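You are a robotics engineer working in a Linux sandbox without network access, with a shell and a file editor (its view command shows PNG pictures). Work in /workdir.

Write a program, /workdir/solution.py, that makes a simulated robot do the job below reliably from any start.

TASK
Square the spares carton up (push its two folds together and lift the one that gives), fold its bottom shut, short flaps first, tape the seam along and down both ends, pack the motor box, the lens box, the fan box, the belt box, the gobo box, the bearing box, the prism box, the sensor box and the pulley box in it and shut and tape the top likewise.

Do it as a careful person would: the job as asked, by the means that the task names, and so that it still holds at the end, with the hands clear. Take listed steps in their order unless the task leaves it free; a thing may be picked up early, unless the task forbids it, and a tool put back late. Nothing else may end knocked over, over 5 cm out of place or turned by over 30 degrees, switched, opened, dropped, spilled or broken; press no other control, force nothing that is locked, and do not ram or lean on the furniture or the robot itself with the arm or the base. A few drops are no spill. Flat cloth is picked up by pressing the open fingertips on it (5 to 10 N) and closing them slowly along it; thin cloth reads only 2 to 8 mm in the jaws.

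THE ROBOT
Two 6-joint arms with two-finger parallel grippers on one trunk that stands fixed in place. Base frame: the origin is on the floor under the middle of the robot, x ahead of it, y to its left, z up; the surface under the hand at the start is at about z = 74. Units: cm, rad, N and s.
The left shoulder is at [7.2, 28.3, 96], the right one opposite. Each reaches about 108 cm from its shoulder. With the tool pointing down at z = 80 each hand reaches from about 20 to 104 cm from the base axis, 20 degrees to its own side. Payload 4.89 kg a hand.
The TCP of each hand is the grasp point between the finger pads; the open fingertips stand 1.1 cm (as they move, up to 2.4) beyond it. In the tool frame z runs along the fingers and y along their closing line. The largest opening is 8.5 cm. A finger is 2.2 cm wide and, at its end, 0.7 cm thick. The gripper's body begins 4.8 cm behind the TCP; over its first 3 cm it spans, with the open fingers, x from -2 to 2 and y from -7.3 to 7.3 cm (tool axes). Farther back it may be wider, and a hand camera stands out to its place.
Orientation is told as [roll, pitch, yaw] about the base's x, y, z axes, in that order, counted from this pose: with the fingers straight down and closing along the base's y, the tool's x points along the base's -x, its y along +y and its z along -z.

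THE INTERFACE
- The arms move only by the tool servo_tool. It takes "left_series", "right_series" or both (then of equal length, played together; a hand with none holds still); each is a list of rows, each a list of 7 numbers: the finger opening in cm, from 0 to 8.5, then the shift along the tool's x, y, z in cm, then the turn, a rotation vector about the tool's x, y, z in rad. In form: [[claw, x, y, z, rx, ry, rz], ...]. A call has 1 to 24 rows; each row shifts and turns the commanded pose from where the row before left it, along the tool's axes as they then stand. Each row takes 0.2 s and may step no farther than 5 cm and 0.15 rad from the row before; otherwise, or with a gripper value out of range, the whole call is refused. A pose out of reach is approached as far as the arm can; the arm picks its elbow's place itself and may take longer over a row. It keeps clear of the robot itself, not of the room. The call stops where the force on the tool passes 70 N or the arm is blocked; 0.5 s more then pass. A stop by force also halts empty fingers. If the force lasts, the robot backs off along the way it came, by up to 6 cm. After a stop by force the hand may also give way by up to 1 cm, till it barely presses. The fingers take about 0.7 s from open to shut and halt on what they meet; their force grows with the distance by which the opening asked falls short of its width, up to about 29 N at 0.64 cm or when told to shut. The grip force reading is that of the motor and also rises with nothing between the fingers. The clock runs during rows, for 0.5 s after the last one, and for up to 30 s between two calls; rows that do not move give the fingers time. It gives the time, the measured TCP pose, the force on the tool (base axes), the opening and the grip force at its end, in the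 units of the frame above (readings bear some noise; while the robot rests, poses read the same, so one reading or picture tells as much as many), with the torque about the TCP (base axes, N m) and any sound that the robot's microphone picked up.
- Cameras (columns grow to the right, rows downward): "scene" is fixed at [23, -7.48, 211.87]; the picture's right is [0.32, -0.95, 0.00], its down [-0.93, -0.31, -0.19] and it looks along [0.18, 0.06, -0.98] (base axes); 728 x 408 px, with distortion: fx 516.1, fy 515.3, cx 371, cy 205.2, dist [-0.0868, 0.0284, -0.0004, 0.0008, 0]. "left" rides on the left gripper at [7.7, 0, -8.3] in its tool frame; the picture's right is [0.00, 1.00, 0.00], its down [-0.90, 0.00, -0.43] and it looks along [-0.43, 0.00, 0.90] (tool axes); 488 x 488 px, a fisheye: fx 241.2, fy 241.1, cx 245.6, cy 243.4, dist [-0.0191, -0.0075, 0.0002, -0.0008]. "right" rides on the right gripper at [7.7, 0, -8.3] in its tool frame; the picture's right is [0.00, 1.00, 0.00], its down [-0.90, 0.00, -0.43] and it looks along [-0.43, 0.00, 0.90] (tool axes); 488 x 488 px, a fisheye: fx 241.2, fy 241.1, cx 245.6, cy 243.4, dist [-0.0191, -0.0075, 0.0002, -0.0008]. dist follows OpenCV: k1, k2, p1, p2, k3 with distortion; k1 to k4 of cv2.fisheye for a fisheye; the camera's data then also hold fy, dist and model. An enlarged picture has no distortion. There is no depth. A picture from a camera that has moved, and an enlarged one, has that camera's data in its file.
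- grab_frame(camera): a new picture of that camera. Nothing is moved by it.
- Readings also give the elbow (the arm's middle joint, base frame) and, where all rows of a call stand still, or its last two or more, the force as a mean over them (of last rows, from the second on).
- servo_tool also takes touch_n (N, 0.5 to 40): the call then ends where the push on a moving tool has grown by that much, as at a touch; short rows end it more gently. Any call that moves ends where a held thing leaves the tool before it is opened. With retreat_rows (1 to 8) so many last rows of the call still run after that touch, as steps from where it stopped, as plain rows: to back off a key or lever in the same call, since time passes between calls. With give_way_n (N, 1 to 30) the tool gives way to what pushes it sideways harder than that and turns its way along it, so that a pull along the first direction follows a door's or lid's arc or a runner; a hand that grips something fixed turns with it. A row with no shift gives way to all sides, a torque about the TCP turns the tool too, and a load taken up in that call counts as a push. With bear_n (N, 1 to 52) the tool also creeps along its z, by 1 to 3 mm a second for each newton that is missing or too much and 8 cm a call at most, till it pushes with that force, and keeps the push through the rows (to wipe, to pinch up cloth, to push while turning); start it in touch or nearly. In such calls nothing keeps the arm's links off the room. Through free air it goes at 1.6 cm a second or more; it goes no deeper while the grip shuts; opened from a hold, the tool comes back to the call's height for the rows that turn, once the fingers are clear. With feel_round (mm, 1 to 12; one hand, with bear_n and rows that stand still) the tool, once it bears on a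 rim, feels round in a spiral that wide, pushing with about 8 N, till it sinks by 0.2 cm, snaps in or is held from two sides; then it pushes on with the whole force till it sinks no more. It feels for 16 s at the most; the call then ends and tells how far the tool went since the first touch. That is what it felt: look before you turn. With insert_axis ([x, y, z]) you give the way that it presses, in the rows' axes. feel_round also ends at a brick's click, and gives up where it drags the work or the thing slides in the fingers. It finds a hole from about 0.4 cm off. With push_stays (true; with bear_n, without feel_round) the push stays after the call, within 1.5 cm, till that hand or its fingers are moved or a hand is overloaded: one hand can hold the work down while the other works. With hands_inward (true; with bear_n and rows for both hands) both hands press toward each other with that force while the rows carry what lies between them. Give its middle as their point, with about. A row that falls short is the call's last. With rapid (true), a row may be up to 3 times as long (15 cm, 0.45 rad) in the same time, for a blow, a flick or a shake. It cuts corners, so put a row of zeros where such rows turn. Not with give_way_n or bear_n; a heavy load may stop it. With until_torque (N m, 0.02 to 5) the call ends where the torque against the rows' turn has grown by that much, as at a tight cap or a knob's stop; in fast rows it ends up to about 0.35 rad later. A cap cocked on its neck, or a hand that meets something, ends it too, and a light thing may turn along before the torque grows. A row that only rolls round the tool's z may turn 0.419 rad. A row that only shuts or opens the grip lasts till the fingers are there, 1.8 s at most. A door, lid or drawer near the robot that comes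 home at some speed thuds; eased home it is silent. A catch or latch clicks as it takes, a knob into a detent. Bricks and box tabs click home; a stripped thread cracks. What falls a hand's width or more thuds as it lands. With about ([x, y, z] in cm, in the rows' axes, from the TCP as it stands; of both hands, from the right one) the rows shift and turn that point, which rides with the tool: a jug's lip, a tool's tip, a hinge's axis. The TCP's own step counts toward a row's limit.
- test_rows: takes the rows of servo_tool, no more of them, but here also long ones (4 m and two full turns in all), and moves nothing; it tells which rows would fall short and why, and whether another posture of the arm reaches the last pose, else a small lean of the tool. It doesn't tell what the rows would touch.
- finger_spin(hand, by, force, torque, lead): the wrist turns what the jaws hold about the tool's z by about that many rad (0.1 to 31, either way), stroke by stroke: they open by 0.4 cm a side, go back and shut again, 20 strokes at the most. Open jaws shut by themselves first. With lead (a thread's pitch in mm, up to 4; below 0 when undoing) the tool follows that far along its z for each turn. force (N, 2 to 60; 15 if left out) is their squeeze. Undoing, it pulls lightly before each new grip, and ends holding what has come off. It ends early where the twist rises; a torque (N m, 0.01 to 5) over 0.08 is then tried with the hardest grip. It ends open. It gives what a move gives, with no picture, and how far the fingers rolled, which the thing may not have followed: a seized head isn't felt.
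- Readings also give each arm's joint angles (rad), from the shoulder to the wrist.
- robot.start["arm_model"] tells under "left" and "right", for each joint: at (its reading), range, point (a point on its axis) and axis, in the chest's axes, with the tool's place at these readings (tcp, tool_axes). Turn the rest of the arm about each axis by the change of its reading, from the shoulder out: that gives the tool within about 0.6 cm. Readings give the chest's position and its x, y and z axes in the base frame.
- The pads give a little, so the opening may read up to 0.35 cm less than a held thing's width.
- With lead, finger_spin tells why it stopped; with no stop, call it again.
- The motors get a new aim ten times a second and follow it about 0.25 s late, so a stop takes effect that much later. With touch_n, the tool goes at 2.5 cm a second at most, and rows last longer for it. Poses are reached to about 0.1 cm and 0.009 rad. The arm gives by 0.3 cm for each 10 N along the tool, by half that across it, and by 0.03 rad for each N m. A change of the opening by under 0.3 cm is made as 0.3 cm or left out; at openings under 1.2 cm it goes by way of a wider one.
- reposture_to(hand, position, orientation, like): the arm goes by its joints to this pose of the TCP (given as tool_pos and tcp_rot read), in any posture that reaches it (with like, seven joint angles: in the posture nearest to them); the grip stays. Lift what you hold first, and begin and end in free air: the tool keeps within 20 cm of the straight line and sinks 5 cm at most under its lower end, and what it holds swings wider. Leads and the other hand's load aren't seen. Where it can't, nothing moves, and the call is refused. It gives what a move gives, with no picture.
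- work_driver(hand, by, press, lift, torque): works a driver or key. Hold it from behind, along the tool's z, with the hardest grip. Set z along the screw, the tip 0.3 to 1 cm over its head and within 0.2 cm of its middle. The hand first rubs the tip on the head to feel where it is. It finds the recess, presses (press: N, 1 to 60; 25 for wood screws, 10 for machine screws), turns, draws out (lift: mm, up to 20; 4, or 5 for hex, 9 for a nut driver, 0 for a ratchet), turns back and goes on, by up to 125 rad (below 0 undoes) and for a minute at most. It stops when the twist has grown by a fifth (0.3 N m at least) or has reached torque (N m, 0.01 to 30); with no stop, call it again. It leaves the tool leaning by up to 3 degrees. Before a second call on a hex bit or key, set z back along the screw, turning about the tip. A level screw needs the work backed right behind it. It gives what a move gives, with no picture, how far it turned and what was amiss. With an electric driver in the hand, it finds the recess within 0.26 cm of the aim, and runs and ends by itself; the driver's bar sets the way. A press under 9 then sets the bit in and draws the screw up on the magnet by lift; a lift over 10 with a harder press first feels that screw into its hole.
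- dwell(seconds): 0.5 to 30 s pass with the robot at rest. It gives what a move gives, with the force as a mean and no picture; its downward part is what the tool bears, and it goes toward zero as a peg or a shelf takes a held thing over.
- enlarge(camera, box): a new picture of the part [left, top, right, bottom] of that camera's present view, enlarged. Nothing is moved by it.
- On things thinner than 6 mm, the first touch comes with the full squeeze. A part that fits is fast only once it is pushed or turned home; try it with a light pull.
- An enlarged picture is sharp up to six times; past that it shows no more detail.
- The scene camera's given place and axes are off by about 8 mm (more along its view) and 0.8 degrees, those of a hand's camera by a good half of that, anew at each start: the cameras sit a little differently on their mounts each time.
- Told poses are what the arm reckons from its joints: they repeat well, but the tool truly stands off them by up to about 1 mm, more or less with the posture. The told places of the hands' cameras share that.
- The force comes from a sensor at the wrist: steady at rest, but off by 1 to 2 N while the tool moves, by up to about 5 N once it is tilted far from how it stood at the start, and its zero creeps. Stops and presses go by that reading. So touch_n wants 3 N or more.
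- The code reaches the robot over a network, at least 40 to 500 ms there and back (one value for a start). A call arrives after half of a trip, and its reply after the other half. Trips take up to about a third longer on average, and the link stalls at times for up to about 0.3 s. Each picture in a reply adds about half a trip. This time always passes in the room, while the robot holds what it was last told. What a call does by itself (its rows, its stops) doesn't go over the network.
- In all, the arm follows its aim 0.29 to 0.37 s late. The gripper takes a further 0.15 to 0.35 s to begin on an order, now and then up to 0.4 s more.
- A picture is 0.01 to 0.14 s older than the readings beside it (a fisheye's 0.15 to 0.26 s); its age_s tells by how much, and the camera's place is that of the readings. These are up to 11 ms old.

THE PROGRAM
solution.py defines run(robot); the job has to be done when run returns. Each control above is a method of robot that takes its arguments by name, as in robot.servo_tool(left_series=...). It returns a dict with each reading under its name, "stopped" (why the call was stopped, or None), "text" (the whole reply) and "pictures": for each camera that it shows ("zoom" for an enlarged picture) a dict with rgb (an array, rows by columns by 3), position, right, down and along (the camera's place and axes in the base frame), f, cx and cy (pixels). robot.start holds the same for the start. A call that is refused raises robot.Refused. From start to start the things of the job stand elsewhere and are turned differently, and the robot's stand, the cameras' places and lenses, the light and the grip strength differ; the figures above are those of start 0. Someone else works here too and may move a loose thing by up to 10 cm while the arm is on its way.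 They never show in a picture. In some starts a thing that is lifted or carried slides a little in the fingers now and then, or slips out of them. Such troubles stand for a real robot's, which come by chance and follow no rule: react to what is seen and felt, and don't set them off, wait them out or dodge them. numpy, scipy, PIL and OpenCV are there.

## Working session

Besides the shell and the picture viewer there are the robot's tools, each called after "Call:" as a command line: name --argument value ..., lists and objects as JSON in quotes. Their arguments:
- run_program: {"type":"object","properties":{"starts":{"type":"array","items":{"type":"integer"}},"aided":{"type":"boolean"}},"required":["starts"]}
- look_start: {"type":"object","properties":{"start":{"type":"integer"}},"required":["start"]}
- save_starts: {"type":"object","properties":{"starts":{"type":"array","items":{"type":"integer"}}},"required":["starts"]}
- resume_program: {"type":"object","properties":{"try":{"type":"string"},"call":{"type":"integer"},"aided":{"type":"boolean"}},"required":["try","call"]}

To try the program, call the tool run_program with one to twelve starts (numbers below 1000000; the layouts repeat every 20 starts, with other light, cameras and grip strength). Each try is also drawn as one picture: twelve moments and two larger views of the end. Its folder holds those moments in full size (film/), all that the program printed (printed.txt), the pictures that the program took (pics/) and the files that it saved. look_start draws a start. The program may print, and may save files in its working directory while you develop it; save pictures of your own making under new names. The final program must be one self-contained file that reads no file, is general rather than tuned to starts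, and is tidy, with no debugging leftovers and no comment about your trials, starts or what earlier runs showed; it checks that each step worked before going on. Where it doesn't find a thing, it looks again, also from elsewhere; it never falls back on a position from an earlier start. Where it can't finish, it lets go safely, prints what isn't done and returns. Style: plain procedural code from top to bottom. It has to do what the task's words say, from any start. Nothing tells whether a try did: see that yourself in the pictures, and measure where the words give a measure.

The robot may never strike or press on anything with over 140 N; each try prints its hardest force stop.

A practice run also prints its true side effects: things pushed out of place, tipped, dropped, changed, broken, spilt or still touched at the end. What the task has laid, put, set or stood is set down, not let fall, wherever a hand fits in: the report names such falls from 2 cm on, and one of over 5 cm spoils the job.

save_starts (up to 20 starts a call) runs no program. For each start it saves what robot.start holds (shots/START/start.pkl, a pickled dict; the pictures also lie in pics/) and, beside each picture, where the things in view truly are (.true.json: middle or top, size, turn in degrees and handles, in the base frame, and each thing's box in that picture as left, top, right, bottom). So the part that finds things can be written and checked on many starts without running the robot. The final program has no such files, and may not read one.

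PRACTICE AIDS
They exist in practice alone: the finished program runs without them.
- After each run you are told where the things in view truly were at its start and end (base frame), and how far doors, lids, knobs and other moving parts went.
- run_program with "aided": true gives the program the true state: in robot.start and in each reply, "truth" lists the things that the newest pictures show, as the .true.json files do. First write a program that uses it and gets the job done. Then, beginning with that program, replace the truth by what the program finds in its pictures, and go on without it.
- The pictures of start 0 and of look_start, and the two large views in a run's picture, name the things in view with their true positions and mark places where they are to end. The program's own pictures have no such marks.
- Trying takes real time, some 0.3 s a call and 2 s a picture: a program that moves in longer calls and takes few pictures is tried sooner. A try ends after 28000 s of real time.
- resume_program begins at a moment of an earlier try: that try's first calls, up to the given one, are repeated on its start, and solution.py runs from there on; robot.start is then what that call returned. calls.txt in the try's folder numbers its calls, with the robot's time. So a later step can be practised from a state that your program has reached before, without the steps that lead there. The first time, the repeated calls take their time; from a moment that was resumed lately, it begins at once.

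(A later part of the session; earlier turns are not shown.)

```bash
cd /workdir; sed -n 1,480p solution.py
```

```text
"""Squares up, tapes, packs and seals the spares carton with two arms."""
import re

import cv2
import numpy as np
from scipy.optimize import least_squares, linear_sum_assignment
from scipy.spatial.transform import Rotation

HANDS = ('left', 'right')
UP = np.array([0.0, 0.0, 1.0])
DOWN = np.diag([-1.0, 1.0, -1.0])        # tool axes with the fingers straight down
S = {}                                   # the robot, its last reading and what is known of the scene

# The carton, in cm: inner length and width, the walls' height, the flaps' depth, the card's thickness.
LENGTH, WIDTH, WALL, FLAP, CARD = 22.0, 15.0, 9.6, 7.5, 0.35
FLAT_LENGTH, TUBE = LENGTH + WIDTH, WALL + 2 * FLAP
OUTER = (LENGTH + 2 * CARD, WIDTH + 2 * CARD)
ONE_END_SHUT, BOTH_ENDS_SHUT = 17.45, 10.2

# The boxes in the order of packing: size and colour.
BOXES = {
    'motor': ((4.6, 4.6, 3.6), (70, 70, 72)),
    'lens': ((4.2, 4.2, 3.2), (232, 232, 228)),
    'fan': ((4.5, 4.5, 2.4), (75, 130, 205)),
    'belt': ((4.0, 5.2, 2.2), (238, 206, 55)),
    'gobo': ((3.8, 3.8, 2.0), (140, 95, 185)),
    'bearing': ((3.4, 3.4, 2.8), (220, 80, 75)),
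    'prism': ((4.0, 4.0, 3.0), (85, 162, 100)),
    'sensor': ((3.2, 5.0, 2.0), (240, 148, 52)),
    'pulley': ((3.2, 3.2, 2.6), (172, 174, 178)),
}

# The tape gun's own frame has x toward its nose and y toward its roll.
HUB = np.array([3.6, 0.9, 5.4])


class Trouble(Exception):
    """A step did not work and cannot be repaired."""


# ---------------------------------------------------------------- geometry

def vec(*v):
    return np.array(v, float)


def unit(v):
    return np.asarray(v, float) / np.linalg.norm(v)


def rot(axis, deg):
    return Rotation.from_rotvec(unit(axis) * np.radians(deg)).as_matrix()


def wrap(deg, period=360.0):
    return (deg + period / 2) % period - period / 2


def axes(yaw):
    """The level directions along and across a heading."""
    R = rot(UP, yaw)
    return R[:, 0], R[:, 1]


def down(yaw):
    return rot(UP, yaw) @ DOWN


def leaning(out, deg):
    """Tool axes with the camera side facing `out` and the hand leaning that way."""
    t = np.radians(deg)
    z = -out * np.sin(t) - UP * np.cos(t)
    x = out * np.cos(t) - UP * np.sin(t)
    return np.column_stack([x, np.cross(z, x), z])


def turn_between(a, b):
    return Rotation.from_matrix(a.T @ b).as_rotvec()


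def above(p, height):
    """The point at that height over the table, over p."""
    return vec(p[0], p[1], S['table'] + height)


def tip_reach(opening):
    """How far the fingertips stand beyond the TCP at an opening."""
    return float(np.interp(opening, [0, 2, 4, 6, 8.5], [2.4, 2.35, 2.2, 1.85, 1.1]))


# ---------------------------------------------------------------- moving

def call(name, **args):
    reply = getattr(S['robot'], name)(**args)
    if 'left_tool_pos' in reply:
        S['reading'] = reply
    S['heard'] += str(reply.get('heard') or '')
    S['moved'] = name in ('servo_tool', 'reposture_to')
    return reply


def pose(hand):
    r = S['reading']
    return vec(*r[hand + '_tool_pos']), Rotation.from_euler('xyz', r[hand + '_tcp_rot']).as_matrix() @ DOWN


def force(hand):
    return vec(*S['reading'][hand + '_wrist_force'])


def gap(hand):
    return S['reading'][hand + '_finger_gap']


def rest(seconds=0.5):
    call('dwell', seconds=seconds)


def plan(ways, step, turn):
    """Each hand's states at short steps through its waypoints, and the waypoint that each step leads to."""
    path = {h: [S['aim'][h] + (S['opening'][h],)] for h in ways}
    leads_to = []
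    for i in range(max(map(len, ways.values()))):
        legs = {h: (path[h][-1], w[min(i, len(w) - 1)]) for h, w in ways.items()}
        n = int(np.ceil(max(max(np.linalg.norm(b[0] - a[0]) / step, np.linalg.norm(turn_between(a[1], b[1])) / turn, 1)
                            for a, b in legs.values())))
        leads_to += [i] * n
        for h, (a, b) in legs.items():
            spin = turn_between(a[1], b[1])
            path[h] += [(a[0] + (b[0] - a[0]) * t, a[1] @ Rotation.from_rotvec(spin * t).as_matrix(),
                         b[2] if len(b) > 2 else a[2]) for t in np.arange(1, n + 1) / n]
    return path, leads_to


def rows(states):
    """The servo's rows from each state (position, axes, opening) to the next."""
    return [[float(v) for v in (b[2], *a[1].T @ (b[0] - a[0]), *turn_between(a[1], b[1]))]
            for a, b in zip(states, states[1:])]


def in_reach(*stops):
    """Whether both hands can go through some pairs of states."""
    series = {h + '_series': rows([S['aim'][h]] + [stop[h] for stop in stops]) for h in HANDS}
    return 'fall short' not in call('test_rows', **series)['text']


def arrived(hand):
    (p, R), (aim, aim_axes) = pose(hand), S['aim'][hand]
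    slack = 1 + np.linalg.norm(force(hand)) / 15
    return np.linalg.norm(p - aim) < 0.7 * slack and np.linalg.norm(turn_between(R, aim_axes)) < 0.05 * slack


def move(left=None, right=None, step=4.0, turn=0.14, second_tries=1, **options):
    """Drives the hands together through waypoints (position, axes[, opening]).

    Returns why the move ended early, or None. It goes on when something merely leaves the fingers, and it sends an
    arm that has stayed behind on again."""
    ways = {h: [w] if isinstance(w, tuple) else w for h, w in zip(HANDS, (left, right)) if w is not None}
    path, leads_to = plan(ways, step, turn)
    for i in range(0, len(leads_to), 24):
        series = {}
        for h in ways:
            part = path[h][i:i + 25]
            series[h + '_series'] = rows(part)
            S['aim'][h], S['opening'][h] = part[-1][:2], part[-1][2]
        why = call('servo_tool', **series, **options)['stopped']
        if why:
            S['aim'] = {h: pose(h) for h in HANDS}
            if 'held thing' not in why:
                return why
            row = re.search(r'row (\d+)', why)
            last = i + int(row[1]) - 1 if row else i
        else:
            if not all(map(arrived, ways)):
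                rest()
            short = [h for h in ways if not arrived(h)]
            if not short:
                continue
            S['aim'].update({h: pose(h) for h in short})
            if not second_tries:
                return 'the %s hand fell short' % short[0]
            second_tries, last = second_tries - 1, i + 23
        reached = leads_to[min(last, len(leads_to) - 1)]
        remaining = {h: w[min(reached, len(w) - 1):] for h, w in ways.items()}
        return move(**remaining, step=step, turn=turn, second_tries=second_tries, **options)
    return None


def go(left=None, right=None, **options):
    """A move that has to arrive."""
    why = move(left, right, **options)
    if why:
        raise Trouble('a move was stopped: ' + why)


def shifted(hand, by):
    p, R = S['aim'][hand]
    return p + by, R


def grip(hand, opening):
    move(**{hand: S['aim'][hand] + (opening,)})


# ---------------------------------------------------------------- cameras

LENS = vec(7.7, 0, -8.3)                 # a hand's camera in its tool frame
CLEAR_ROWS = 0.58                        # the share of a hand's picture above its fingers
LEFT_REACH = -32                         # how far to the right the left hand can fetch a box
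MAP_MIDDLE, MAP_PER_CM = vec(55, -15), 3
MAP = np.stack(np.meshgrid(np.arange(-40, 40, 1 / MAP_PER_CM), np.arange(-65, 65, 1 / MAP_PER_CM), [0.0],
                           indexing='ij'), -1)[:, :, 0]


def corrected(picture, error):
    """The picture with its camera shifted and turned in the camera's own axes."""
    C = np.column_stack([picture['right'], picture['down'], picture['along']])
    turned = C @ Rotation.from_rotvec(np.radians(error[3:])).as_matrix()
    return dict(picture, position=picture['position'] + C @ error[:3],
                right=turned[:, 0], down=turned[:, 1], along=turned[:, 2])


def project(picture, points):
    d = np.asarray(points, float) - picture['position']
    x, y, z = d @ picture['right'], d @ picture['down'], d @ picture['along']
    r = np.hypot(x, y) + 1e-9
    t = np.arctan2(r, z)
    s = t * np.polyval([*picture['dist'][::-1], 1], np.minimum(t * t, 1.5)) / r
    return np.stack([picture['cx'] + picture['f'] * x * s, picture['cy'] + picture['fy'] * y * s], -1)


def rays(picture, pixels):
    u, v = (pixels[..., 0] - picture['cx']) / picture['f'], (pixels[..., 1] - picture['cy']) / picture['fy']
    t = r = np.hypot(u, v) + 1e-9
    for _ in range(6):
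        t = r / np.polyval([*picture['dist'][::-1], 1], t * t)
    local = np.stack([u / r * np.sin(t), v / r * np.sin(t), np.cos(t)], -1)
    return local @ np.array([picture['right'], picture['down'], picture['along']])


def in_view(picture, pixels):
    height, width = picture['rgb'].shape[:2]
    return ((np.hypot(pixels[..., 0] - width / 2, pixels[..., 1] - height / 2) < 0.47 * width)
            & (pixels[..., 1] < CLEAR_ROWS * height))


def sample(image, pixels):
    """The image's values at any array of pixel positions."""
    flat = pixels.reshape(-1, 2).astype(np.float32)
    padded = np.resize(flat, (-(-len(flat) // 1000), 1000, 2))
    values = cv2.remap(image, padded, None, cv2.INTER_LINEAR, borderMode=cv2.BORDER_REPLICATE)
    return values.reshape(-1, *image.shape[2:])[:len(flat)].reshape(*pixels.shape[:-1], *image.shape[2:])


def level_grid(centre, half, per_cm):
    """Points of a level square; rows run along x and columns along y."""
    k = np.arange(-half * per_cm, half * per_cm + 1) / per_cm
    return centre + np.stack([*np.meshgrid(k, k, indexing='ij'), np.zeros((len(k), len(k)))], -1)


def mount_error(pictures, centre):
    """The camera's error on its mount, from marks that several views share."""
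    grid = level_grid(centre, 32, 8)
    sift = cv2.SIFT_create(nfeatures=1200, contrastThreshold=0.012)
    marks = []
    for p in pictures:
        pixels = project(p, grid)
        grey = cv2.cvtColor(sample(p['rgb'], pixels), cv2.COLOR_RGB2GRAY)
        keys, codes = sift.detectAndCompute(grey, in_view(p, pixels).astype(np.uint8))
        at = sample(grid.astype(np.float32), np.array([k.pt for k in keys]) - 0.25)
        marks.append((at, project(p, at), codes))
    pairs = []
    for i in range(len(pictures)):
        for j in range(i):
            (a, pa, ca), (b, pb, cb) = marks[i], marks[j]
            near = np.linalg.norm(a[:, None] - b, axis=-1) < 7
            unlike = np.where(near, (ca ** 2).sum(1)[:, None] + (cb ** 2).sum(1) - 2 * ca @ cb.T, 1e6)
            best = unlike.argmin(1)
            two = np.sort(unlike, axis=1)[:, :2]
            sure = (two[:, 0] < np.minimum(0.55 * two[:, 1], 6e4)) & (unlike.argmin(0)[best] == np.arange(len(a)))
            pairs.append((i, j, pa[sure], pb[best[sure]]))

    def misses(error):
        views = [corrected(p, error) for p in pictures]
        out = []
        for i, j, pa, pb in pairs:
            normal = np.cross(rays(views[i], pa), rays(views[j], pb))
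            out.append(normal @ (views[i]['position'] - views[j]['position']) / np.linalg.norm(normal, axis=1))
        return np.concatenate(out)

    error = np.zeros(6)
    for scale in (0.5, 0.15, 0.06):
        error = least_squares(lambda e: np.r_[misses(e), np.repeat(0.04 * e, 12)], error,
                              loss='cauchy', f_scale=scale).x
    return error


def tones(rgb):
    """Log ratios red/green and blue/green, which shadows hardly change."""
    logs = np.log(np.asarray(rgb, np.float32) + 8)
    return logs[..., [0, 2]] - logs[..., 1:2]


def ramp(values, zero, one):
    return np.clip((values - zero) / (one - zero), 0, 1).astype(np.float32)


def prepared(picture, hand):
    """The picture with its true pose, evened out in brightness, and with maps of bare table, cardboard and red."""
    smooth = cv2.GaussianBlur(picture['rgb'].astype(np.float32), (0, 0), 0.6)
    red, blue = np.moveaxis(tones(smooth), -1, 0)
    table_red, table_blue = S['tone'][hand]
    blue = blue - table_blue
    bare = ramp(red / table_red, 0.4, 0.7) * ramp(np.abs(blue), 0.17, 0.09)
    even = smooth * (160 / np.average(smooth[..., 1], weights=bare + 0.01))
    return dict(corrected(picture, S['mount'][hand]), smooth=smooth, even=even, bare=bare,
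                card=ramp(red - blue, 0.6 * table_red + 0.05, 0.3), red=ramp(red + blue, 0.15, 0.55))


def photo(hand):
    if S['moved']:
        rest()
    return call('grab_frame', camera=hand)['pictures'][hand]


def view(hand):
    return prepared(photo(hand), hand)


def viewpoint(at, yaw, lean, distance):
    """The hand's pose that has its camera that far from a point and the point clear of the fingers."""
    R = leaning(-axes(yaw)[0], lean)
    return at - R[:, 2] * distance - R @ LENS, R


# ---------------------------------------------------------------- finding things

def placed(points, poses):
    """Points of a thing's own frame (z over the table) for each of its poses (x, y, yaw)."""
    poses = np.asarray(poses, float)[..., None, :]
    c, s = np.cos(np.radians(poses[..., 2])), np.sin(np.radians(poses[..., 2]))
    x, y, z = np.asarray(points, float).T
    return np.stack([poses[..., 0] + c * x - s * y, poses[..., 1] + s * x + c * y, S['table'] + z + 0 * c], -1)


def own_frame(points, at):
    """The inverse of `placed`, for one pose."""
    return (points - above(at, 0)) @ rot(UP, at[2])


def distance_to(points, at, length, width):
    """The level distance from points to a rectangle."""
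    return np.linalg.norm(np.maximum(np.abs(own_frame(points, at)[..., :2]) - (length / 2, width / 2), 0), axis=-1)


def contrasts(views, layer, outlines, poses, offset):
    """For each pose, the mean step of a map from just inside the outlines to just outside."""
    total, count = 0, 0
    for v, (points, normals) in zip(views, outlines):
        inner, outer = (project(v, placed(points + side * offset * normals, poses)) for side in (-1, 1))
        contrast = sample(v[layer], inner) - sample(v[layer], outer)
        if contrast.ndim == 3:
            contrast = np.tanh(np.linalg.norm(contrast, axis=-1) / 60)
        seen = in_view(v, inner) & in_view(v, outer)
        total, count = total + (contrast * seen).sum(1), count + seen.sum(1)
    return total / np.maximum(count, max(0.6 * count.max(), 1))


def fit(views, layer, outlines, guess, reach, swing, coarsest=2.0):
    """The pose whose outlines best part a map's inside from its outside, and that contrast.

    Each view has an outline of points and outward normals in the thing's own frame."""
    radius = max(np.linalg.norm(points[:, :2], axis=1).max() for points, _ in outlines)
    step, best = min(coarsest, reach / 3), np.array(guess, float)
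    while step > 0.035:
        turn = min(np.degrees(step / radius), swing / 2)
        moves = np.arange(-round(reach / step), round(reach / step) + 1) * step
        turns = np.arange(-round(swing / turn), round(swing / turn) + 1) * turn
        poses = best + np.stack(np.meshgrid(moves, moves, turns), -1).reshape(-1, 3)
        best = poses[contrasts(views, layer, outlines, poses, max(0.75 * step, 0.2)).argmax()]
        reach, swing, step = 1.5 * step, 1.5 * turn, step / 2
    return best, float(contrasts(views, layer, outlines, best[None], np.clip(radius / 20, 0.3, 0.7))[0])


def edge(a, b, normal, count):
    t = np.linspace(0.08, 0.92, count)[:, None]
    return vec(*a) * (1 - t) + vec(*b) * t, np.tile(unit(normal), (count, 1))


def joined(edges):
    return tuple(np.concatenate(part) for part in zip(*edges))


def rectangle(length, width, z, count=6):
    x, y = length / 2, width / 2
    return joined([edge((s * x, -y, z), (s * x, y, z), (s, 0, 0), count) for s in (-1, 1)]
                  + [edge((-x, s * y, z), (x, s * y, z), (0, s, 0), count) for s in (-1, 1)])


def silhouette(v, at, corners, count=7):
    """The outline of a block's eight corners (indexed [x][y][z]) as a view shows it."""
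    eye, middle = own_frame(v['position'], at), corners.mean((0, 1, 2))
    edges = []
    for axis in range(3):
        for a, b in np.moveaxis(corners, axis, 2).reshape(4, 2, 3):
            normal = unit(np.cross(b - a, a - eye))
            normal *= np.sign(normal @ (a - middle))
            if ((corners - a) @ normal).max() < 1e-3:
                edges.append(edge(a, b, normal, count))
    return joined(edges)


def block(length, width, low, high):
    return np.array([[[(x, y, z) for z in (low, high)] for y in (-width / 2, width / 2)]
                     for x in (-length / 2, length / 2)])


def centred(views, corners, at):
    """A cardboard block's pose, corrected so that its outline misses evenly all round."""
    misses = []
    for v in views:
        points, normals = silhouette(v, at, corners, 12)
        crossings = points + np.linspace(-1.2, 1.2, 25)[:, None, None] * normals
        pixels = project(v, placed(crossings.reshape(-1, 3), at)).reshape(25, -1, 2)
        values = sample(v['card'], pixels)
        sharp = in_view(v, pixels).all(0) & (values[0] > 0.8) & (values[-1] < 0.2)
        misses.append(np.column_stack([normals[:, :2], np.radians(np.cross(points, normals)[:, 2]),
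                                       np.ones(len(points)), (values.mean(0) - 0.5) * 2.5])[sharp])
    misses = np.concatenate(misses)
    x, y, turn, _ = least_squares(lambda e: np.r_[misses[:, :4] @ e - misses[:, 4], 0.1 * e], np.zeros(4),
                                  loss='soft_l1', f_scale=0.2).x
    return at + rot(UP, at[2]) @ vec(x, y, turn)


def fit_block(views, corners, guess, reach, swing):
    """The pose of a cardboard block of the given corners, and how well it fits."""
    for span, turn in ((reach, swing), (1.2, 4)):
        guess, score = fit(views, 'card', [silhouette(v, guess, corners) for v in views], guess, span, turn)
    return centred(views, corners, centred(views, corners, guess)), score


def find_flat(views, guess, reach, swing):
    """The flat carton's middle, headed toward the end where its long wall lies on top."""
    at, _ = fit(views[:2], 'card', [rectangle(FLAT_LENGTH, TUBE, 0.8)] * 2, guess, reach, swing)
    corners = block(FLAT_LENGTH, TUBE, 0.0, 1.0)
    at, score = fit(views, 'card', [silhouette(v, at, corners) for v in views], at, 1.2, 4)
    if score < 0.4:
        return None
    darkness = []
    for side in (-1, 1):
        slots = np.array([(side * 3.5 + dx, y, 1.0) for y in (-11, -9, -7, 7, 9, 11) for dx in np.linspace(-1, 1, 17)])
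        pixels = [project(v, placed(slots, at)).reshape(6, 17, 2) for v in views]
        lines = np.concatenate([sample(v['smooth'], p)[..., 0][in_view(v, p).all(1)] for v, p in zip(views, pixels)])
        darkness.append(np.mean(1 - lines.min(1) / lines.max(1)))
    return vec(at[0], at[1], wrap(at[2] + 180 * np.argmax(darkness)))


def find_gun(views, guess, reach, swing):
    """The pose of the tape gun as it lies on its side, from its red hub and handle."""
    round_it = np.array([axes(a)[0] for a in range(0, 360, 24)])
    hub = (HUB + 3.7 * round_it, round_it)
    handle = [edge((-15, -1.6 + 1.2 * s, 3.4), (-3, -1.6 + 1.2 * s, 3.4), (0, s, 0), 8) for s in (-1, 1)]
    at, _ = fit(views[:2], 'red', [joined([hub] + handle)] * 2, guess, reach, swing, 1.3)
    corners = block(12.8, 2.1, 1.4, 4.4) + (-8.7, -1.6, 0)
    outlines = []
    for v in views:
        points, normals = silhouette(v, at, corners, 8)
        outlines.append(joined([hub, (points[points[:, 0] < -3], normals[points[:, 0] < -3])]))
    at, score = fit(views, 'red', outlines, at, 1.2, 6)
    return at if min(score, contrasts(views, 'red', [hub] * len(views), at[None], 0.7)[0]) > 0.35 else None


def shown(views, layer, points):
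    """For each point, the share of the views with no cardboard in the way that show a colour there."""
    hits, count = 0, 0
    for v in views:
        pixels = project(v, points)
        hit = sample(v[layer], pixels)
        clear = in_view(v, pixels) * np.maximum(1 - sample(v['card'], pixels), hit)
        hits, count = hits + clear * hit, count + clear
```

Call:
run_program --starts '[700,701,702,703,704,705,706,707,708,709,710,711]' --aided false

```text
start 700: the program ran to its end; ended at 1342 s after 750 calls; force stops 0; side effects: none; picture: runs/121_start700/film.png
truly, at the start (base frame, cm): spares carton middle [46.0, -9.5, 74.2], turned -90.0 degrees; motor box middle [63.1, 11.8, 75.8], turned 100.0 degrees; spares carton inside top [41.8, -9.5, 81.8], turned -90.0 degrees; lens box middle [52.2, 30.8, 75.6], turned 163.0 degrees; fan box middle [35.6, 8.6, 75.2], turned 57.0 degrees; belt box middle [70.4, 11.7, 75.1], turned 138.0 degrees; gobo box middle [49.8, 12.4, 75.0], turned -85.0 degrees; bearing box middle [64.1, -5.2, 75.4], turned -148.0 degrees; prism box middle [38.6, 20.4, 75.5], turned 104.0 degrees; sensor box middle [62.1, 26.1, 75.0], turned 176.0 degrees; pulley box middle [48.8, 21.8, 75.3], turned -110.0 degrees; carton leaflet middle [88.9, -15.0, 87.3], turned -90.0 degrees; spares carton back top flap middle [54.6, -24.5, 75.1], turned to 0.0 degrees (shut 90.0, open 0.0); red tape gun middle [49.9, -46.8, 76.9], turned 5.0 degrees; spares carton back wall middle [46.0, -24.5, 75.1], turned to 178.0 degrees (shut 90.0, open 0.0); spares carton front top flap middle [54.6, -9.5, 74.2], turned to 0.0 degrees (shut 90.0, open 0.0)
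truly, at the end (base frame, cm): spares carton middle [56.5, -10.6, 79.0], turned -56.0 degrees; spares carton right top flap middle [54.3, -21.1, 83.4], turned to 90.0 degrees (shut 90.0, open 0.0); spares carton left top flap middle [46.1, -8.9, 83.4], turned to 90.0 degrees (shut 90.0, open 0.0); spares carton right wall middle [56.5, -24.3, 79.0], turned to 89.0 degrees (shut 90.0, open 0.0); spares carton left wall middle [43.9, -5.8, 79.0], turned to 89.0 degrees (shut 90.0, open 0.0); spares carton back top flap middle [47.1, -17.3, 83.8], turned to 90.3 degrees (shut 90.0, open 0.0); spares carton front top flap middle [53.3, -12.7, 83.8], turned to 90.3 degrees (shut 90.0, open 0.0); red tape gun middle [50.0, -46.5, 76.9], turned 6.0 degrees; spares carton back wall middle [43.9, -19.4, 79.0], turned to 91.0 degrees (shut 90.0, open 0.0); carton leaflet middle [88.9, -15.0, 87.3], turned -90.0 degrees
truly, parts that move: spares carton back top flap turns from 90 (shut) to 0 (open) degrees: 0 at the start, 0 to 90.4 on the way, 90.3 at the end; spares carton back wall turns from 90 (shut) to 0 (open) degrees: 178 at the start, 70.7 to 178 on the way, 91 at the end; spares carton front top flap turns from 90 (shut) to 0 (open) degrees: 0 at the start, -0.2 to 90.3 on the way, 90.3 at the end; spares carton left top flap turns from 90 (shut) to 0 (open) degrees: 0 at the start, 0 to 91 on the way, 90 at the end; spares carton left wall turns from 90 (shut) to 0 (open) degrees: 2 at the start, 2 to 109.3 on the way, 89 at the end; spares carton left bottom flap turns from 90 (shut) to 0 (open) degrees: 0 at the start, 0 to 92.1 on the way, 89.7 at the end; spares carton right top flap turns from 90 (shut) to 0 (open) degrees: -0 at the start, -0 to 90.5 on the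 way, 90 at the end; spares carton right wall turns from 90 (shut) to 0 (open) degrees: 2 at the start, 2 to 90.3 on the way, 89 at the end
The carton is packed, and taped at the bottom and the top.

start 701: the program ran to its end; ended at 1270 s after 754 calls; force stops 0; side effects: none; picture: runs/121_start701/film.png
truly, at the start (base frame, cm): spares carton middle [33.5, -19.1, 74.2], turned -72.0 degrees; motor box middle [63.7, 5.4, 75.8], turned 55.0 degrees; spares carton inside top [29.5, -20.4, 81.8], turned -72.0 degrees; lens box middle [42.8, 3.0, 75.6], turned -18.0 degrees; fan box middle [60.6, 13.6, 75.2], turned 136.0 degrees; belt box middle [36.9, 10.7, 75.1], turned 36.0 degrees; gobo box middle [57.6, -7.7, 75.0], turned -5.0 degrees; bearing box middle [49.2, 9.8, 75.4], turned -174.0 degrees; prism box middle [49.7, 19.6, 75.5], turned 31.0 degrees; sensor box middle [52.4, -19.4, 75.0], turned 177.0 degrees; pulley box middle [47.1, -4.0, 75.3], turned -54.0 degrees; red tape gun middle [44.4, -62.5, 76.9], turned -15.0 degrees; carton leaflet middle [78.9, -30.7, 87.3], turned -84.0 degrees; spares carton right top flap middle [47.1, -34.1, 74.4], turned to -0.0 degrees (shut 90.0, open 0.0); spares carton back top flap middle [46.4, -30.7, 75.1], turned to 0.0 degrees (shut 90.0, open 0.0); spares carton right wall middle [39.3, -36.7, 74.4], turned to 2.0 degrees (shut 90.0, open 0.0)
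truly, at the end (base frame, cm): spares carton middle [56.4, -10.5, 79.0], turned -56.0 degrees; spares carton right top flap middle [54.2, -21.2, 83.4], turned to 90.0 degrees (shut 90.0, open 0.0); spares carton left top flap middle [46.1, -8.9, 83.4], turned to 90.0 degrees (shut 90.0, open 0.0); spares carton right wall middle [56.5, -24.3, 79.0], turned to 88.1 degrees (shut 90.0, open 0.0); spares carton left wall middle [43.8, -5.9, 79.0], turned to 88.1 degrees (shut 90.0, open 0.0); spares carton back top flap middle [47.1, -17.5, 83.8], turned to 90.3 degrees (shut 90.0, open 0.0); spares carton front top flap middle [53.2, -12.7, 83.8], turned to 90.3 degrees (shut 90.0, open 0.0); carton leaflet middle [78.9, -30.7, 87.3], turned -84.0 degrees; spares carton back wall middle [44.0, -19.6, 79.0], turned to 91.9 degrees (shut 90.0, open 0.0); red tape gun middle [44.4, -62.2, 76.9], turned -14.0 degrees
truly, parts that move: spares carton right top flap turns from 90 (shut) to 0 (open) degrees: -0 at the start, -0 to 90.8 on the way, 90 at the end; spares carton back top flap turns from 90 (shut) to 0 (open) degrees: 0 at the start, 0 to 90.4 on the way, 90.3 at the end; spares carton right wall turns from 90 (shut) to 0 (open) degrees: 2 at the start, 2 to 109.2 on the way, 88.1 at the end; spares carton left top flap turns from 90 (shut) to 0 (open) degrees: 0 at the start, 0 to 91.2 on the way, 90 at the end; spares carton front top flap turns from 90 (shut) to 0 (open) degrees: 0 at the start, 0 to 90.3 on the way, 90.3 at the end; spares carton left wall turns from 90 (shut) to 0 (open) degrees: 2 at the start, 2 to 109.2 on the way, 88.1 at the end; spares carton back wall turns from 90 (shut) to 0 (open) degrees: 178 at the start, 70.8 to 178 on the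 way, 91.9 at the end; spares carton right bottom flap turns from 90 (shut) to 0 (open) degrees: -0 at the start, -0 to 92.2 on the way, 89.7 at the end
The carton is packed, and taped at the bottom and the top.

start 702: the program ran to its end; ended at 1221 s after 726 calls; force stops 0; side effects: none; picture: runs/121_start702/film.png
truly, at the start (base frame, cm): spares carton middle [52.3, -21.5, 74.2], turned -83.0 degrees; motor box middle [70.0, 3.0, 75.8], turned 0.0 degrees; spares carton inside top [48.1, -22.0, 81.8], turned -83.0 degrees; lens box middle [78.8, 9.7, 75.6], turned 93.0 degrees; fan box middle [46.1, 18.0, 75.2], turned -71.0 degrees; belt box middle [55.7, 12.4, 75.1], turned 49.0 degrees; gobo box middle [62.3, 25.5, 75.0], turned 76.0 degrees; bearing box middle [80.1, -0.8, 75.4], turned -131.0 degrees; prism box middle [54.9, 22.0, 75.5], turned 81.0 degrees; sensor box middle [41.7, -2.6, 75.0], turned -108.0 degrees; pulley box middle [51.1, 0.7, 75.3], turned -124.0 degrees; spares carton back wall middle [54.1, -36.4, 75.1], turned to 178.0 degrees (shut 90.0, open 0.0); spares carton back top flap middle [62.7, -35.4, 75.1], turned to 0.0 degrees (shut 90.0, open 0.0); spares carton left wall middle [51.9, -18.0, 74.8], turned to 2.0 degrees (shut 90.0, open 0.0); spares carton front top flap middle [60.9, -20.5, 74.2], turned to 0.0 degrees (shut 90.0, open 0.0); spares carton left top flap middle [60.1, -17.0, 74.8], turned to 0.0 degrees (shut 90.0, open 0.0)
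truly, at the end (base frame, cm): spares carton middle [56.3, -10.5, 79.0], turned -56.0 degrees; spares carton right top flap middle [54.2, -21.2, 83.4], turned to 90.0 degrees (shut 90.0, open 0.0); spares carton left top flap middle [46.1, -8.9, 83.4], turned to 90.0 degrees (shut 90.0, open 0.0); spares carton right wall middle [56.5, -24.3, 79.0], turned to 87.8 degrees (shut 90.0, open 0.0); spares carton left wall middle [43.8, -5.8, 79.0], turned to 87.8 degrees (shut 90.0, open 0.0); spares carton back top flap middle [47.1, -17.5, 83.8], turned to 90.3 degrees (shut 90.0, open 0.0); spares carton front top flap middle [53.2, -12.6, 83.8], turned to 90.3 degrees (shut 90.0, open 0.0); spares carton back wall middle [44.0, -19.6, 79.0], turned to 92.2 degrees (shut 90.0, open 0.0); red tape gun middle [55.9, -56.8, 76.9], turned 21.0 degrees; carton leaflet middle [94.8, -29.4, 87.3], turned -92.0 degrees
truly, parts that move: spares carton back wall turns from 90 (shut) to 0 (open) degrees: 178 at the start, 70.6 to 178 on the way, 92.2 at the end; spares carton back top flap turns from 90 (shut) to 0 (open) degrees: 0 at the start, 0 to 90.4 on the way, 90.3 at the end; spares carton left wall turns from 90 (shut) to 0 (open) degrees: 2 at the start, 2 to 109.4 on the way, 87.8 at the end; spares carton front top flap turns from 90 (shut) to 0 (open) degrees: 0 at the start, 0 to 90.3 on the way, 90.3 at the end; spares carton left top flap turns from 90 (shut) to 0 (open) degrees: 0 at the start, 0 to 90.8 on the way, 90 at the end; spares carton back bottom flap turns from 90 (shut) to 0 (open) degrees: 0 at the start, -0.1 to 90.3 on the way, 90 at the end; spares carton left bottom flap turns from 90 (shut) to 0 (open) degrees: 0 at the start, 0 to 91.8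 on the way, 89.7 at the end; spares carton right wall turns from 90 (shut) to 0 (open) degrees: 2 at the start, 2 to 89.8 on the way, 87.8 at the end
The carton is packed, and taped at the bottom and the top.

start 703: the program ran to its end; ended at 1319 s after 743 calls; force stops 0; side effects: none; picture: runs/121_start703/film.png
truly, at the start (base frame, cm): spares carton middle [50.0, -22.2, 74.2], turned -72.0 degrees; motor box middle [56.9, 13.8, 75.8], turned -168.0 degrees; spares carton inside top [46.0, -23.6, 81.8], turned -72.0 degrees; lens box middle [43.0, 15.8, 75.6], turned 17.0 degrees; fan box middle [67.1, -15.1, 75.2], turned 47.0 degrees; belt box middle [71.0, -6.6, 75.1], turned -129.0 degrees; gobo box middle [41.1, 5.8, 75.0], turned 103.0 degrees; bearing box middle [55.0, -3.4, 75.4], turned 86.0 degrees; prism box middle [65.4, 8.4, 75.5], turned 27.0 degrees; sensor box middle [41.5, -2.2, 75.0], turned -95.0 degrees; pulley box middle [49.7, 8.3, 75.3], turned 84.0 degrees; spares carton back wall middle [54.8, -36.4, 75.1], turned to 178.0 degrees (shut 90.0, open 0.0); spares carton back bottom flap middle [46.6, -39.2, 75.1], turned to 0.0 degrees (shut 90.0, open 0.0); spares carton back top flap middle [62.9, -33.7, 75.1], turned to 0.0 degrees (shut 90.0, open 0.0); spares carton front bottom flap middle [41.8, -25.0, 74.2], turned to 0.0 degrees (shut 90.0, open 0.0); spares carton left wall middle [48.9, -18.9, 74.8], turned to 2.0 degrees (shut 90.0, open 0.0)
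truly, at the end (base frame, cm): spares carton middle [56.5, -10.7, 79.0], turned -55.0 degrees; spares carton right top flap middle [54.4, -21.2, 83.4], turned to 90.0 degrees (shut 90.0, open 0.0); spares carton left top flap middle [46.1, -9.0, 83.4], turned to 90.0 degrees (shut 90.0, open 0.0); spares carton right wall middle [56.6, -24.3, 79.0], turned to 89.0 degrees (shut 90.0, open 0.0); spares carton left wall middle [43.9, -5.9, 79.0], turned to 89.0 degrees (shut 90.0, open 0.0); spares carton back top flap middle [47.1, -17.4, 83.8], turned to 90.3 degrees (shut 90.0, open 0.0); spares carton front top flap middle [53.3, -12.8, 83.8], turned to 90.3 degrees (shut 90.0, open 0.0); spares carton back wall middle [44.0, -19.6, 79.0], turned to 91.0 degrees (shut 90.0, open 0.0); red tape gun middle [56.6, -54.8, 76.9], turned 8.0 degrees; carton leaflet middle [93.8, -23.2, 87.3], turned -88.0 degrees
truly, parts that move: spares carton back wall turns from 90 (shut) to 0 (open) degrees: 178 at the start, 70.2 to 178 on the way, 91 at the end; spares carton back bottom flap turns from 90 (shut) to 0 (open) degrees: 0 at the start, 0 to 90.3 on the way, 90 at the end; spares carton back top flap turns from 90 (shut) to 0 (open) degrees: 0 at the start, 0 to 90.4 on the way, 90.3 at the end; spares carton front bottom flap turns from 90 (shut) to 0 (open) degrees: 0 at the start, 0 to 90.4 on the way, 90 at the end; spares carton left wall turns from 90 (shut) to 0 (open) degrees: 2 at the start, 2 to 109.8 on the way, 89 at the end; spares carton left top flap turns from 90 (shut) to 0 (open) degrees: 0 at the start, 0 to 91 on the way, 90 at the end; spares carton front top flap turns from 90 (shut) to 0 (open) degrees: 0 at the start, 0 to 90.3 on the way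, 90.3 at the end; spares carton left bottom flap turns from 90 (shut) to 0 (open) degrees: 0 at the start, 0 to 92.7 on the way, 89.7 at the end
The carton is packed, and taped at the bottom and the top.

start 704: the program ran to its end; ended at 1343 s after 746 calls; force stops 1, the hardest at 70 N; side effects: none; picture: runs/121_start704/film.png
truly, at the start (base frame, cm): spares carton middle [47.3, -12.9, 74.2], turned -54.0 degrees; motor box middle [64.8, 5.4, 75.8], turned 167.0 degrees; spares carton inside top [44.0, -15.4, 81.8], turned -54.0 degrees; lens box middle [59.9, 19.5, 75.6], turned 146.0 degrees; fan box middle [78.7, 20.0, 75.2], turned 9.0 degrees; belt box middle [69.6, -3.3, 75.1], turned -30.0 degrees; gobo box middle [55.3, 6.9, 75.0], turned -56.0 degrees; bearing box middle [54.5, 35.9, 75.4], turned -169.0 degrees; prism box middle [37.5, 11.8, 75.5], turned 49.0 degrees; sensor box middle [68.3, 22.5, 75.0], turned 178.0 degrees; pulley box middle [44.0, 19.6, 75.3], turned 67.0 degrees; spares carton back wall middle [56.2, -25.0, 75.1], turned to 178.0 degrees (shut 90.0, open 0.0); spares carton back top flap middle [63.2, -19.8, 75.1], turned to 0.0 degrees (shut 90.0, open 0.0); red tape gun middle [62.2, -42.7, 76.9], turned -12.0 degrees; spares carton back bottom flap middle [49.3, -30.1, 75.1], turned to 0.0 degrees (shut 90.0, open 0.0); spares carton front top flap middle [54.3, -7.8, 74.2], turned to 0.0 degrees (shut 90.0, open 0.0)
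truly, at the end (base frame, cm): spares carton middle [56.5, -10.6, 79.0], turned -56.0 degrees; spares carton right top flap middle [54.3, -21.2, 83.4], turned to 90.0 degrees (shut 90.0, open 0.0); spares carton left top flap middle [46.2, -8.9, 83.4], turned to 90.0 degrees (shut 90.0, open 0.0); spares carton right wall middle [56.5, -24.3, 79.0], turned to 88.4 degrees (shut 90.0, open 0.0); spares carton left wall middle [43.9, -5.8, 79.0], turned to 88.4 degrees (shut 90.0, open 0.0); spares carton back top flap middle [47.1, -17.4, 83.8], turned to 90.3 degrees (shut 90.0, open 0.0); spares carton front top flap middle [53.3, -12.7, 83.8], turned to 90.3 degrees (shut 90.0, open 0.0); red tape gun middle [62.1, -42.6, 76.9], turned -11.0 degrees; spares carton back wall middle [44.0, -19.5, 79.0], turned to 91.6 degrees (shut 90.0, open 0.0)
truly, parts that move: spares carton back wall turns from 90 (shut) to 0 (open) degrees: 178 at the start, 70.3 to 178 on the way, 91.6 at the end; spares carton back top flap turns from 90 (shut) to 0 (open) degrees: 0 at the start, 0 to 90.4 on the way, 90.3 at the end; spares carton back bottom flap turns from 90 (shut) to 0 (open) degrees: 0 at the start, 0 to 90.3 on the way, 90 at the end; spares carton front top flap turns from 90 (shut) to 0 (open) degrees: 0 at the start, 0 to 90.3 on the way, 90.3 at the end; spares carton left top flap turns from 90 (shut) to 0 (open) degrees: 0 at the start, 0 to 91 on the way, 90 at the end; spares carton left wall turns from 90 (shut) to 0 (open) degrees: 2 at the start, 2 to 109.7 on the way, 88.4 at the end; spares carton right wall turns from 90 (shut) to 0 (open) degrees: 2 at the start, 2 to 90.2 on the way, 88.4 at the end; spares carton right top flap turns from 90 (shut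) to 0 (open) degrees: -0 at the start, -0 to 90.8 on the way, 90 at the end
The carton is packed, and taped at the bottom and the top.

start 705: the program ran to its end; ended at 1678 s after 800 calls; force stops 0; side effects: none; picture: runs/121_start705/film.png
truly, at the start (base frame, cm): motor box middle [59.2, 10.5, 75.8], turned 4.0 degrees; spares carton inside top [44.8, -35.6, 81.8], turned 9.0 degrees; lens box middle [49.5, 6.8, 75.6], turned -4.0 degrees; fan box middle [66.0, -7.9, 75.2], turned -18.0 degrees; belt box middle [53.0, -8.9, 75.1], turned -25.0 degrees; gobo box middle [71.1, 2.8, 75.0], turned -24.0 degrees; bearing box middle [67.1, 13.3, 75.4], turned -52.0 degrees; prism box middle [41.0, 10.9, 75.5], turned 15.0 degrees; sensor box middle [43.2, -7.3, 75.0], turned -155.0 degrees; pulley box middle [48.8, 17.4, 75.3], turned -62.0 degrees; spares carton left bottom flap middle [42.0, -40.2, 74.8], turned to 0.0 degrees (shut 90.0, open 0.0); spares carton front bottom flap middle [45.5, -40.0, 74.2], turned to 0.0 degrees (shut 90.0, open 0.0); spares carton left wall middle [40.7, -32.0, 74.8], turned to 2.0 degrees (shut 90.0, open 0.0); spares carton back bottom flap middle [60.4, -37.6, 75.1], turned to 0.0 degrees (shut 90.0, open 0.0); spares carton back wall middle [59.0, -29.1, 75.1], turned to 178.0 degrees (shut 90.0, open 0.0); spares carton left top flap middle [39.4, -23.9, 74.8], turned to 0.0 degrees (shut 90.0, open 0.0)
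truly, at the end (base frame, cm): spares carton middle [56.5, -10.4, 79.0], turned -56.0 degrees; spares carton right top flap middle [54.3, -21.2, 83.4], turned to 90.0 degrees (shut 90.0, open 0.0); spares carton left top flap middle [46.3, -8.8, 83.4], turned to 90.0 degrees (shut 90.0, open 0.0); spares carton right wall middle [56.6, -24.2, 79.0], turned to 87.4 degrees (shut 90.0, open 0.0); spares carton left wall middle [44.0, -5.8, 79.0], turned to 87.4 degrees (shut 90.0, open 0.0); spares carton back top flap middle [47.3, -17.5, 83.8], turned to 90.3 degrees (shut 90.0, open 0.0); spares carton front top flap middle [53.3, -12.6, 83.8], turned to 90.3 degrees (shut 90.0, open 0.0); spares carton back wall middle [44.2, -19.6, 79.0], turned to 92.6 degrees (shut 90.0, open 0.0); carton leaflet middle [87.5, -31.2, 87.3], turned -82.0 degrees; red tape gun middle [52.9, -66.4, 76.9], turned -1.0 degrees
truly, parts that move: spares carton left bottom flap turns from 90 (shut) to 0 (open) degrees: 0 at the start, 0 to 92.2 on the way, 89.7 at the end; spares carton front bottom flap turns from 90 (shut) to 0 (open) degrees: 0 at the start, 0 to 90.4 on the way, 90 at the end; spares carton left wall turns from 90 (shut) to 0 (open) degrees: 2 at the start, 2 to 110.1 on the way, 87.4 at the end; spares carton back bottom flap turns from 90 (shut) to 0 (open) degrees: 0 at the start, -1.5 to 90.3 on the way, 90 at the end; spares carton back wall turns from 90 (shut) to 0 (open) degrees: 178 at the start, 69.9 to 178 on the way, 92.6 at the end; spares carton left top flap turns from 90 (shut) to 0 (open) degrees: 0 at the start, 0 to 91.1 on the way, 90 at the end; spares carton back top flap turns from 90 (shut) to 0 (open) degrees: 0 at the start, 0 to 90.4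 on the way, 90.3 at the end; spares carton right top flap turns from 90 (shut) to 0 (open) degrees: -0 at the start, -0 to 90.3 on the way, 90 at the end
The carton is packed, and taped at the bottom and the top.

start 706: the program ran to its end; ended at 1353 s after 783 calls; force stops 0; side effects: none; picture: runs/121_start706/film.png
truly, at the start (base frame, cm): spares carton middle [53.3, -23.9, 74.2], turned -100.0 degrees; motor box middle [69.0, 19.9, 75.8], turned 62.0 degrees; spares carton inside top [49.1, -23.1, 81.8], turned -100.0 degrees; lens box middle [71.2, -7.0, 75.6], turned -11.0 degrees; fan box middle [37.2, 12.9, 75.2], turned -106.0 degrees; belt box middle [47.3, -5.0, 75.1], turned -113.0 degrees; gobo box middle [42.8, 5.1, 75.0], turned -110.0 degrees; bearing box middle [51.2, 11.5, 75.4], turned -1.0 degrees; prism box middle [73.2, 5.0, 75.5], turned -143.0 degrees; sensor box middle [62.7, 9.2, 75.0], turned -107.0 degrees; pulley box middle [55.3, -6.6, 75.3], turned -88.0 degrees; spares carton back wall middle [50.6, -38.6, 75.1], turned to 178.0 degrees (shut 90.0, open 0.0); spares carton back top flap middle [59.1, -40.2, 75.1], turned to 0.0 degrees (shut 90.0, open 0.0); spares carton back bottom flap middle [42.1, -37.1, 75.1], turned to 0.0 degrees (shut 90.0, open 0.0); spares carton front top flap middle [61.8, -25.4, 74.2], turned to 0.0 degrees (shut 90.0, open 0.0); spares carton left wall middle [53.9, -20.4, 74.8], turned to 2.0 degrees (shut 90.0, open 0.0)
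truly, at the end (base frame, cm): spares carton middle [56.5, -10.6, 79.0], turned -56.0 degrees; spares carton right top flap middle [54.3, -21.2, 83.4], turned to 90.0 degrees (shut 90.0, open 0.0); spares carton left top flap middle [46.2, -8.9, 83.4], turned to 90.0 degrees (shut 90.0, open 0.0); spares carton right wall middle [56.5, -24.3, 79.0], turned to 88.5 degrees (shut 90.0, open 0.0); spares carton left wall middle [44.0, -5.8, 79.0], turned to 88.5 degrees (shut 90.0, open 0.0); spares carton back top flap middle [47.2, -17.4, 83.8], turned to 90.3 degrees (shut 90.0, open 0.0); spares carton front top flap middle [53.4, -12.7, 83.8], turned to 90.3 degrees (shut 90.0, open 0.0); spares carton back wall middle [44.0, -19.5, 79.0], turned to 91.5 degrees (shut 90.0, open 0.0); carton leaflet middle [89.1, -31.6, 87.3], turned -85.0 degrees; red tape gun middle [63.6, -65.8, 76.9], turned 18.0 degrees
truly, parts that move: spares carton back wall turns from 90 (shut) to 0 (open) degrees: 178 at the start, 69.6 to 178 on the way, 91.5 at the end; spares carton back top flap turns from 90 (shut) to 0 (open) degrees: 0 at the start, 0 to 90.4 on the way, 90.3 at the end; spares carton back bottom flap turns from 90 (shut) to 0 (open) degrees: 0 at the start, 0 to 90.3 on the way, 90 at the end; spares carton front top flap turns from 90 (shut) to 0 (open) degrees: 0 at the start, 0 to 90.3 on the way, 90.3 at the end; spares carton left wall turns from 90 (shut) to 0 (open) degrees: 2 at the start, 2 to 110.4 on the way, 88.5 at the end; spares carton left bottom flap turns from 90 (shut) to 0 (open) degrees: 0 at the start, 0 to 92.5 on the way, 89.7 at the end; spares carton left top flap turns from 90 (shut) to 0 (open) degrees: 0 at the start, 0 to 91.7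 on the way, 90 at the end; spares carton front bottom flap turns from 90 (shut) to 0 (open) degrees: 0 at the start, 0 to 90.4 on the way, 90 at the end
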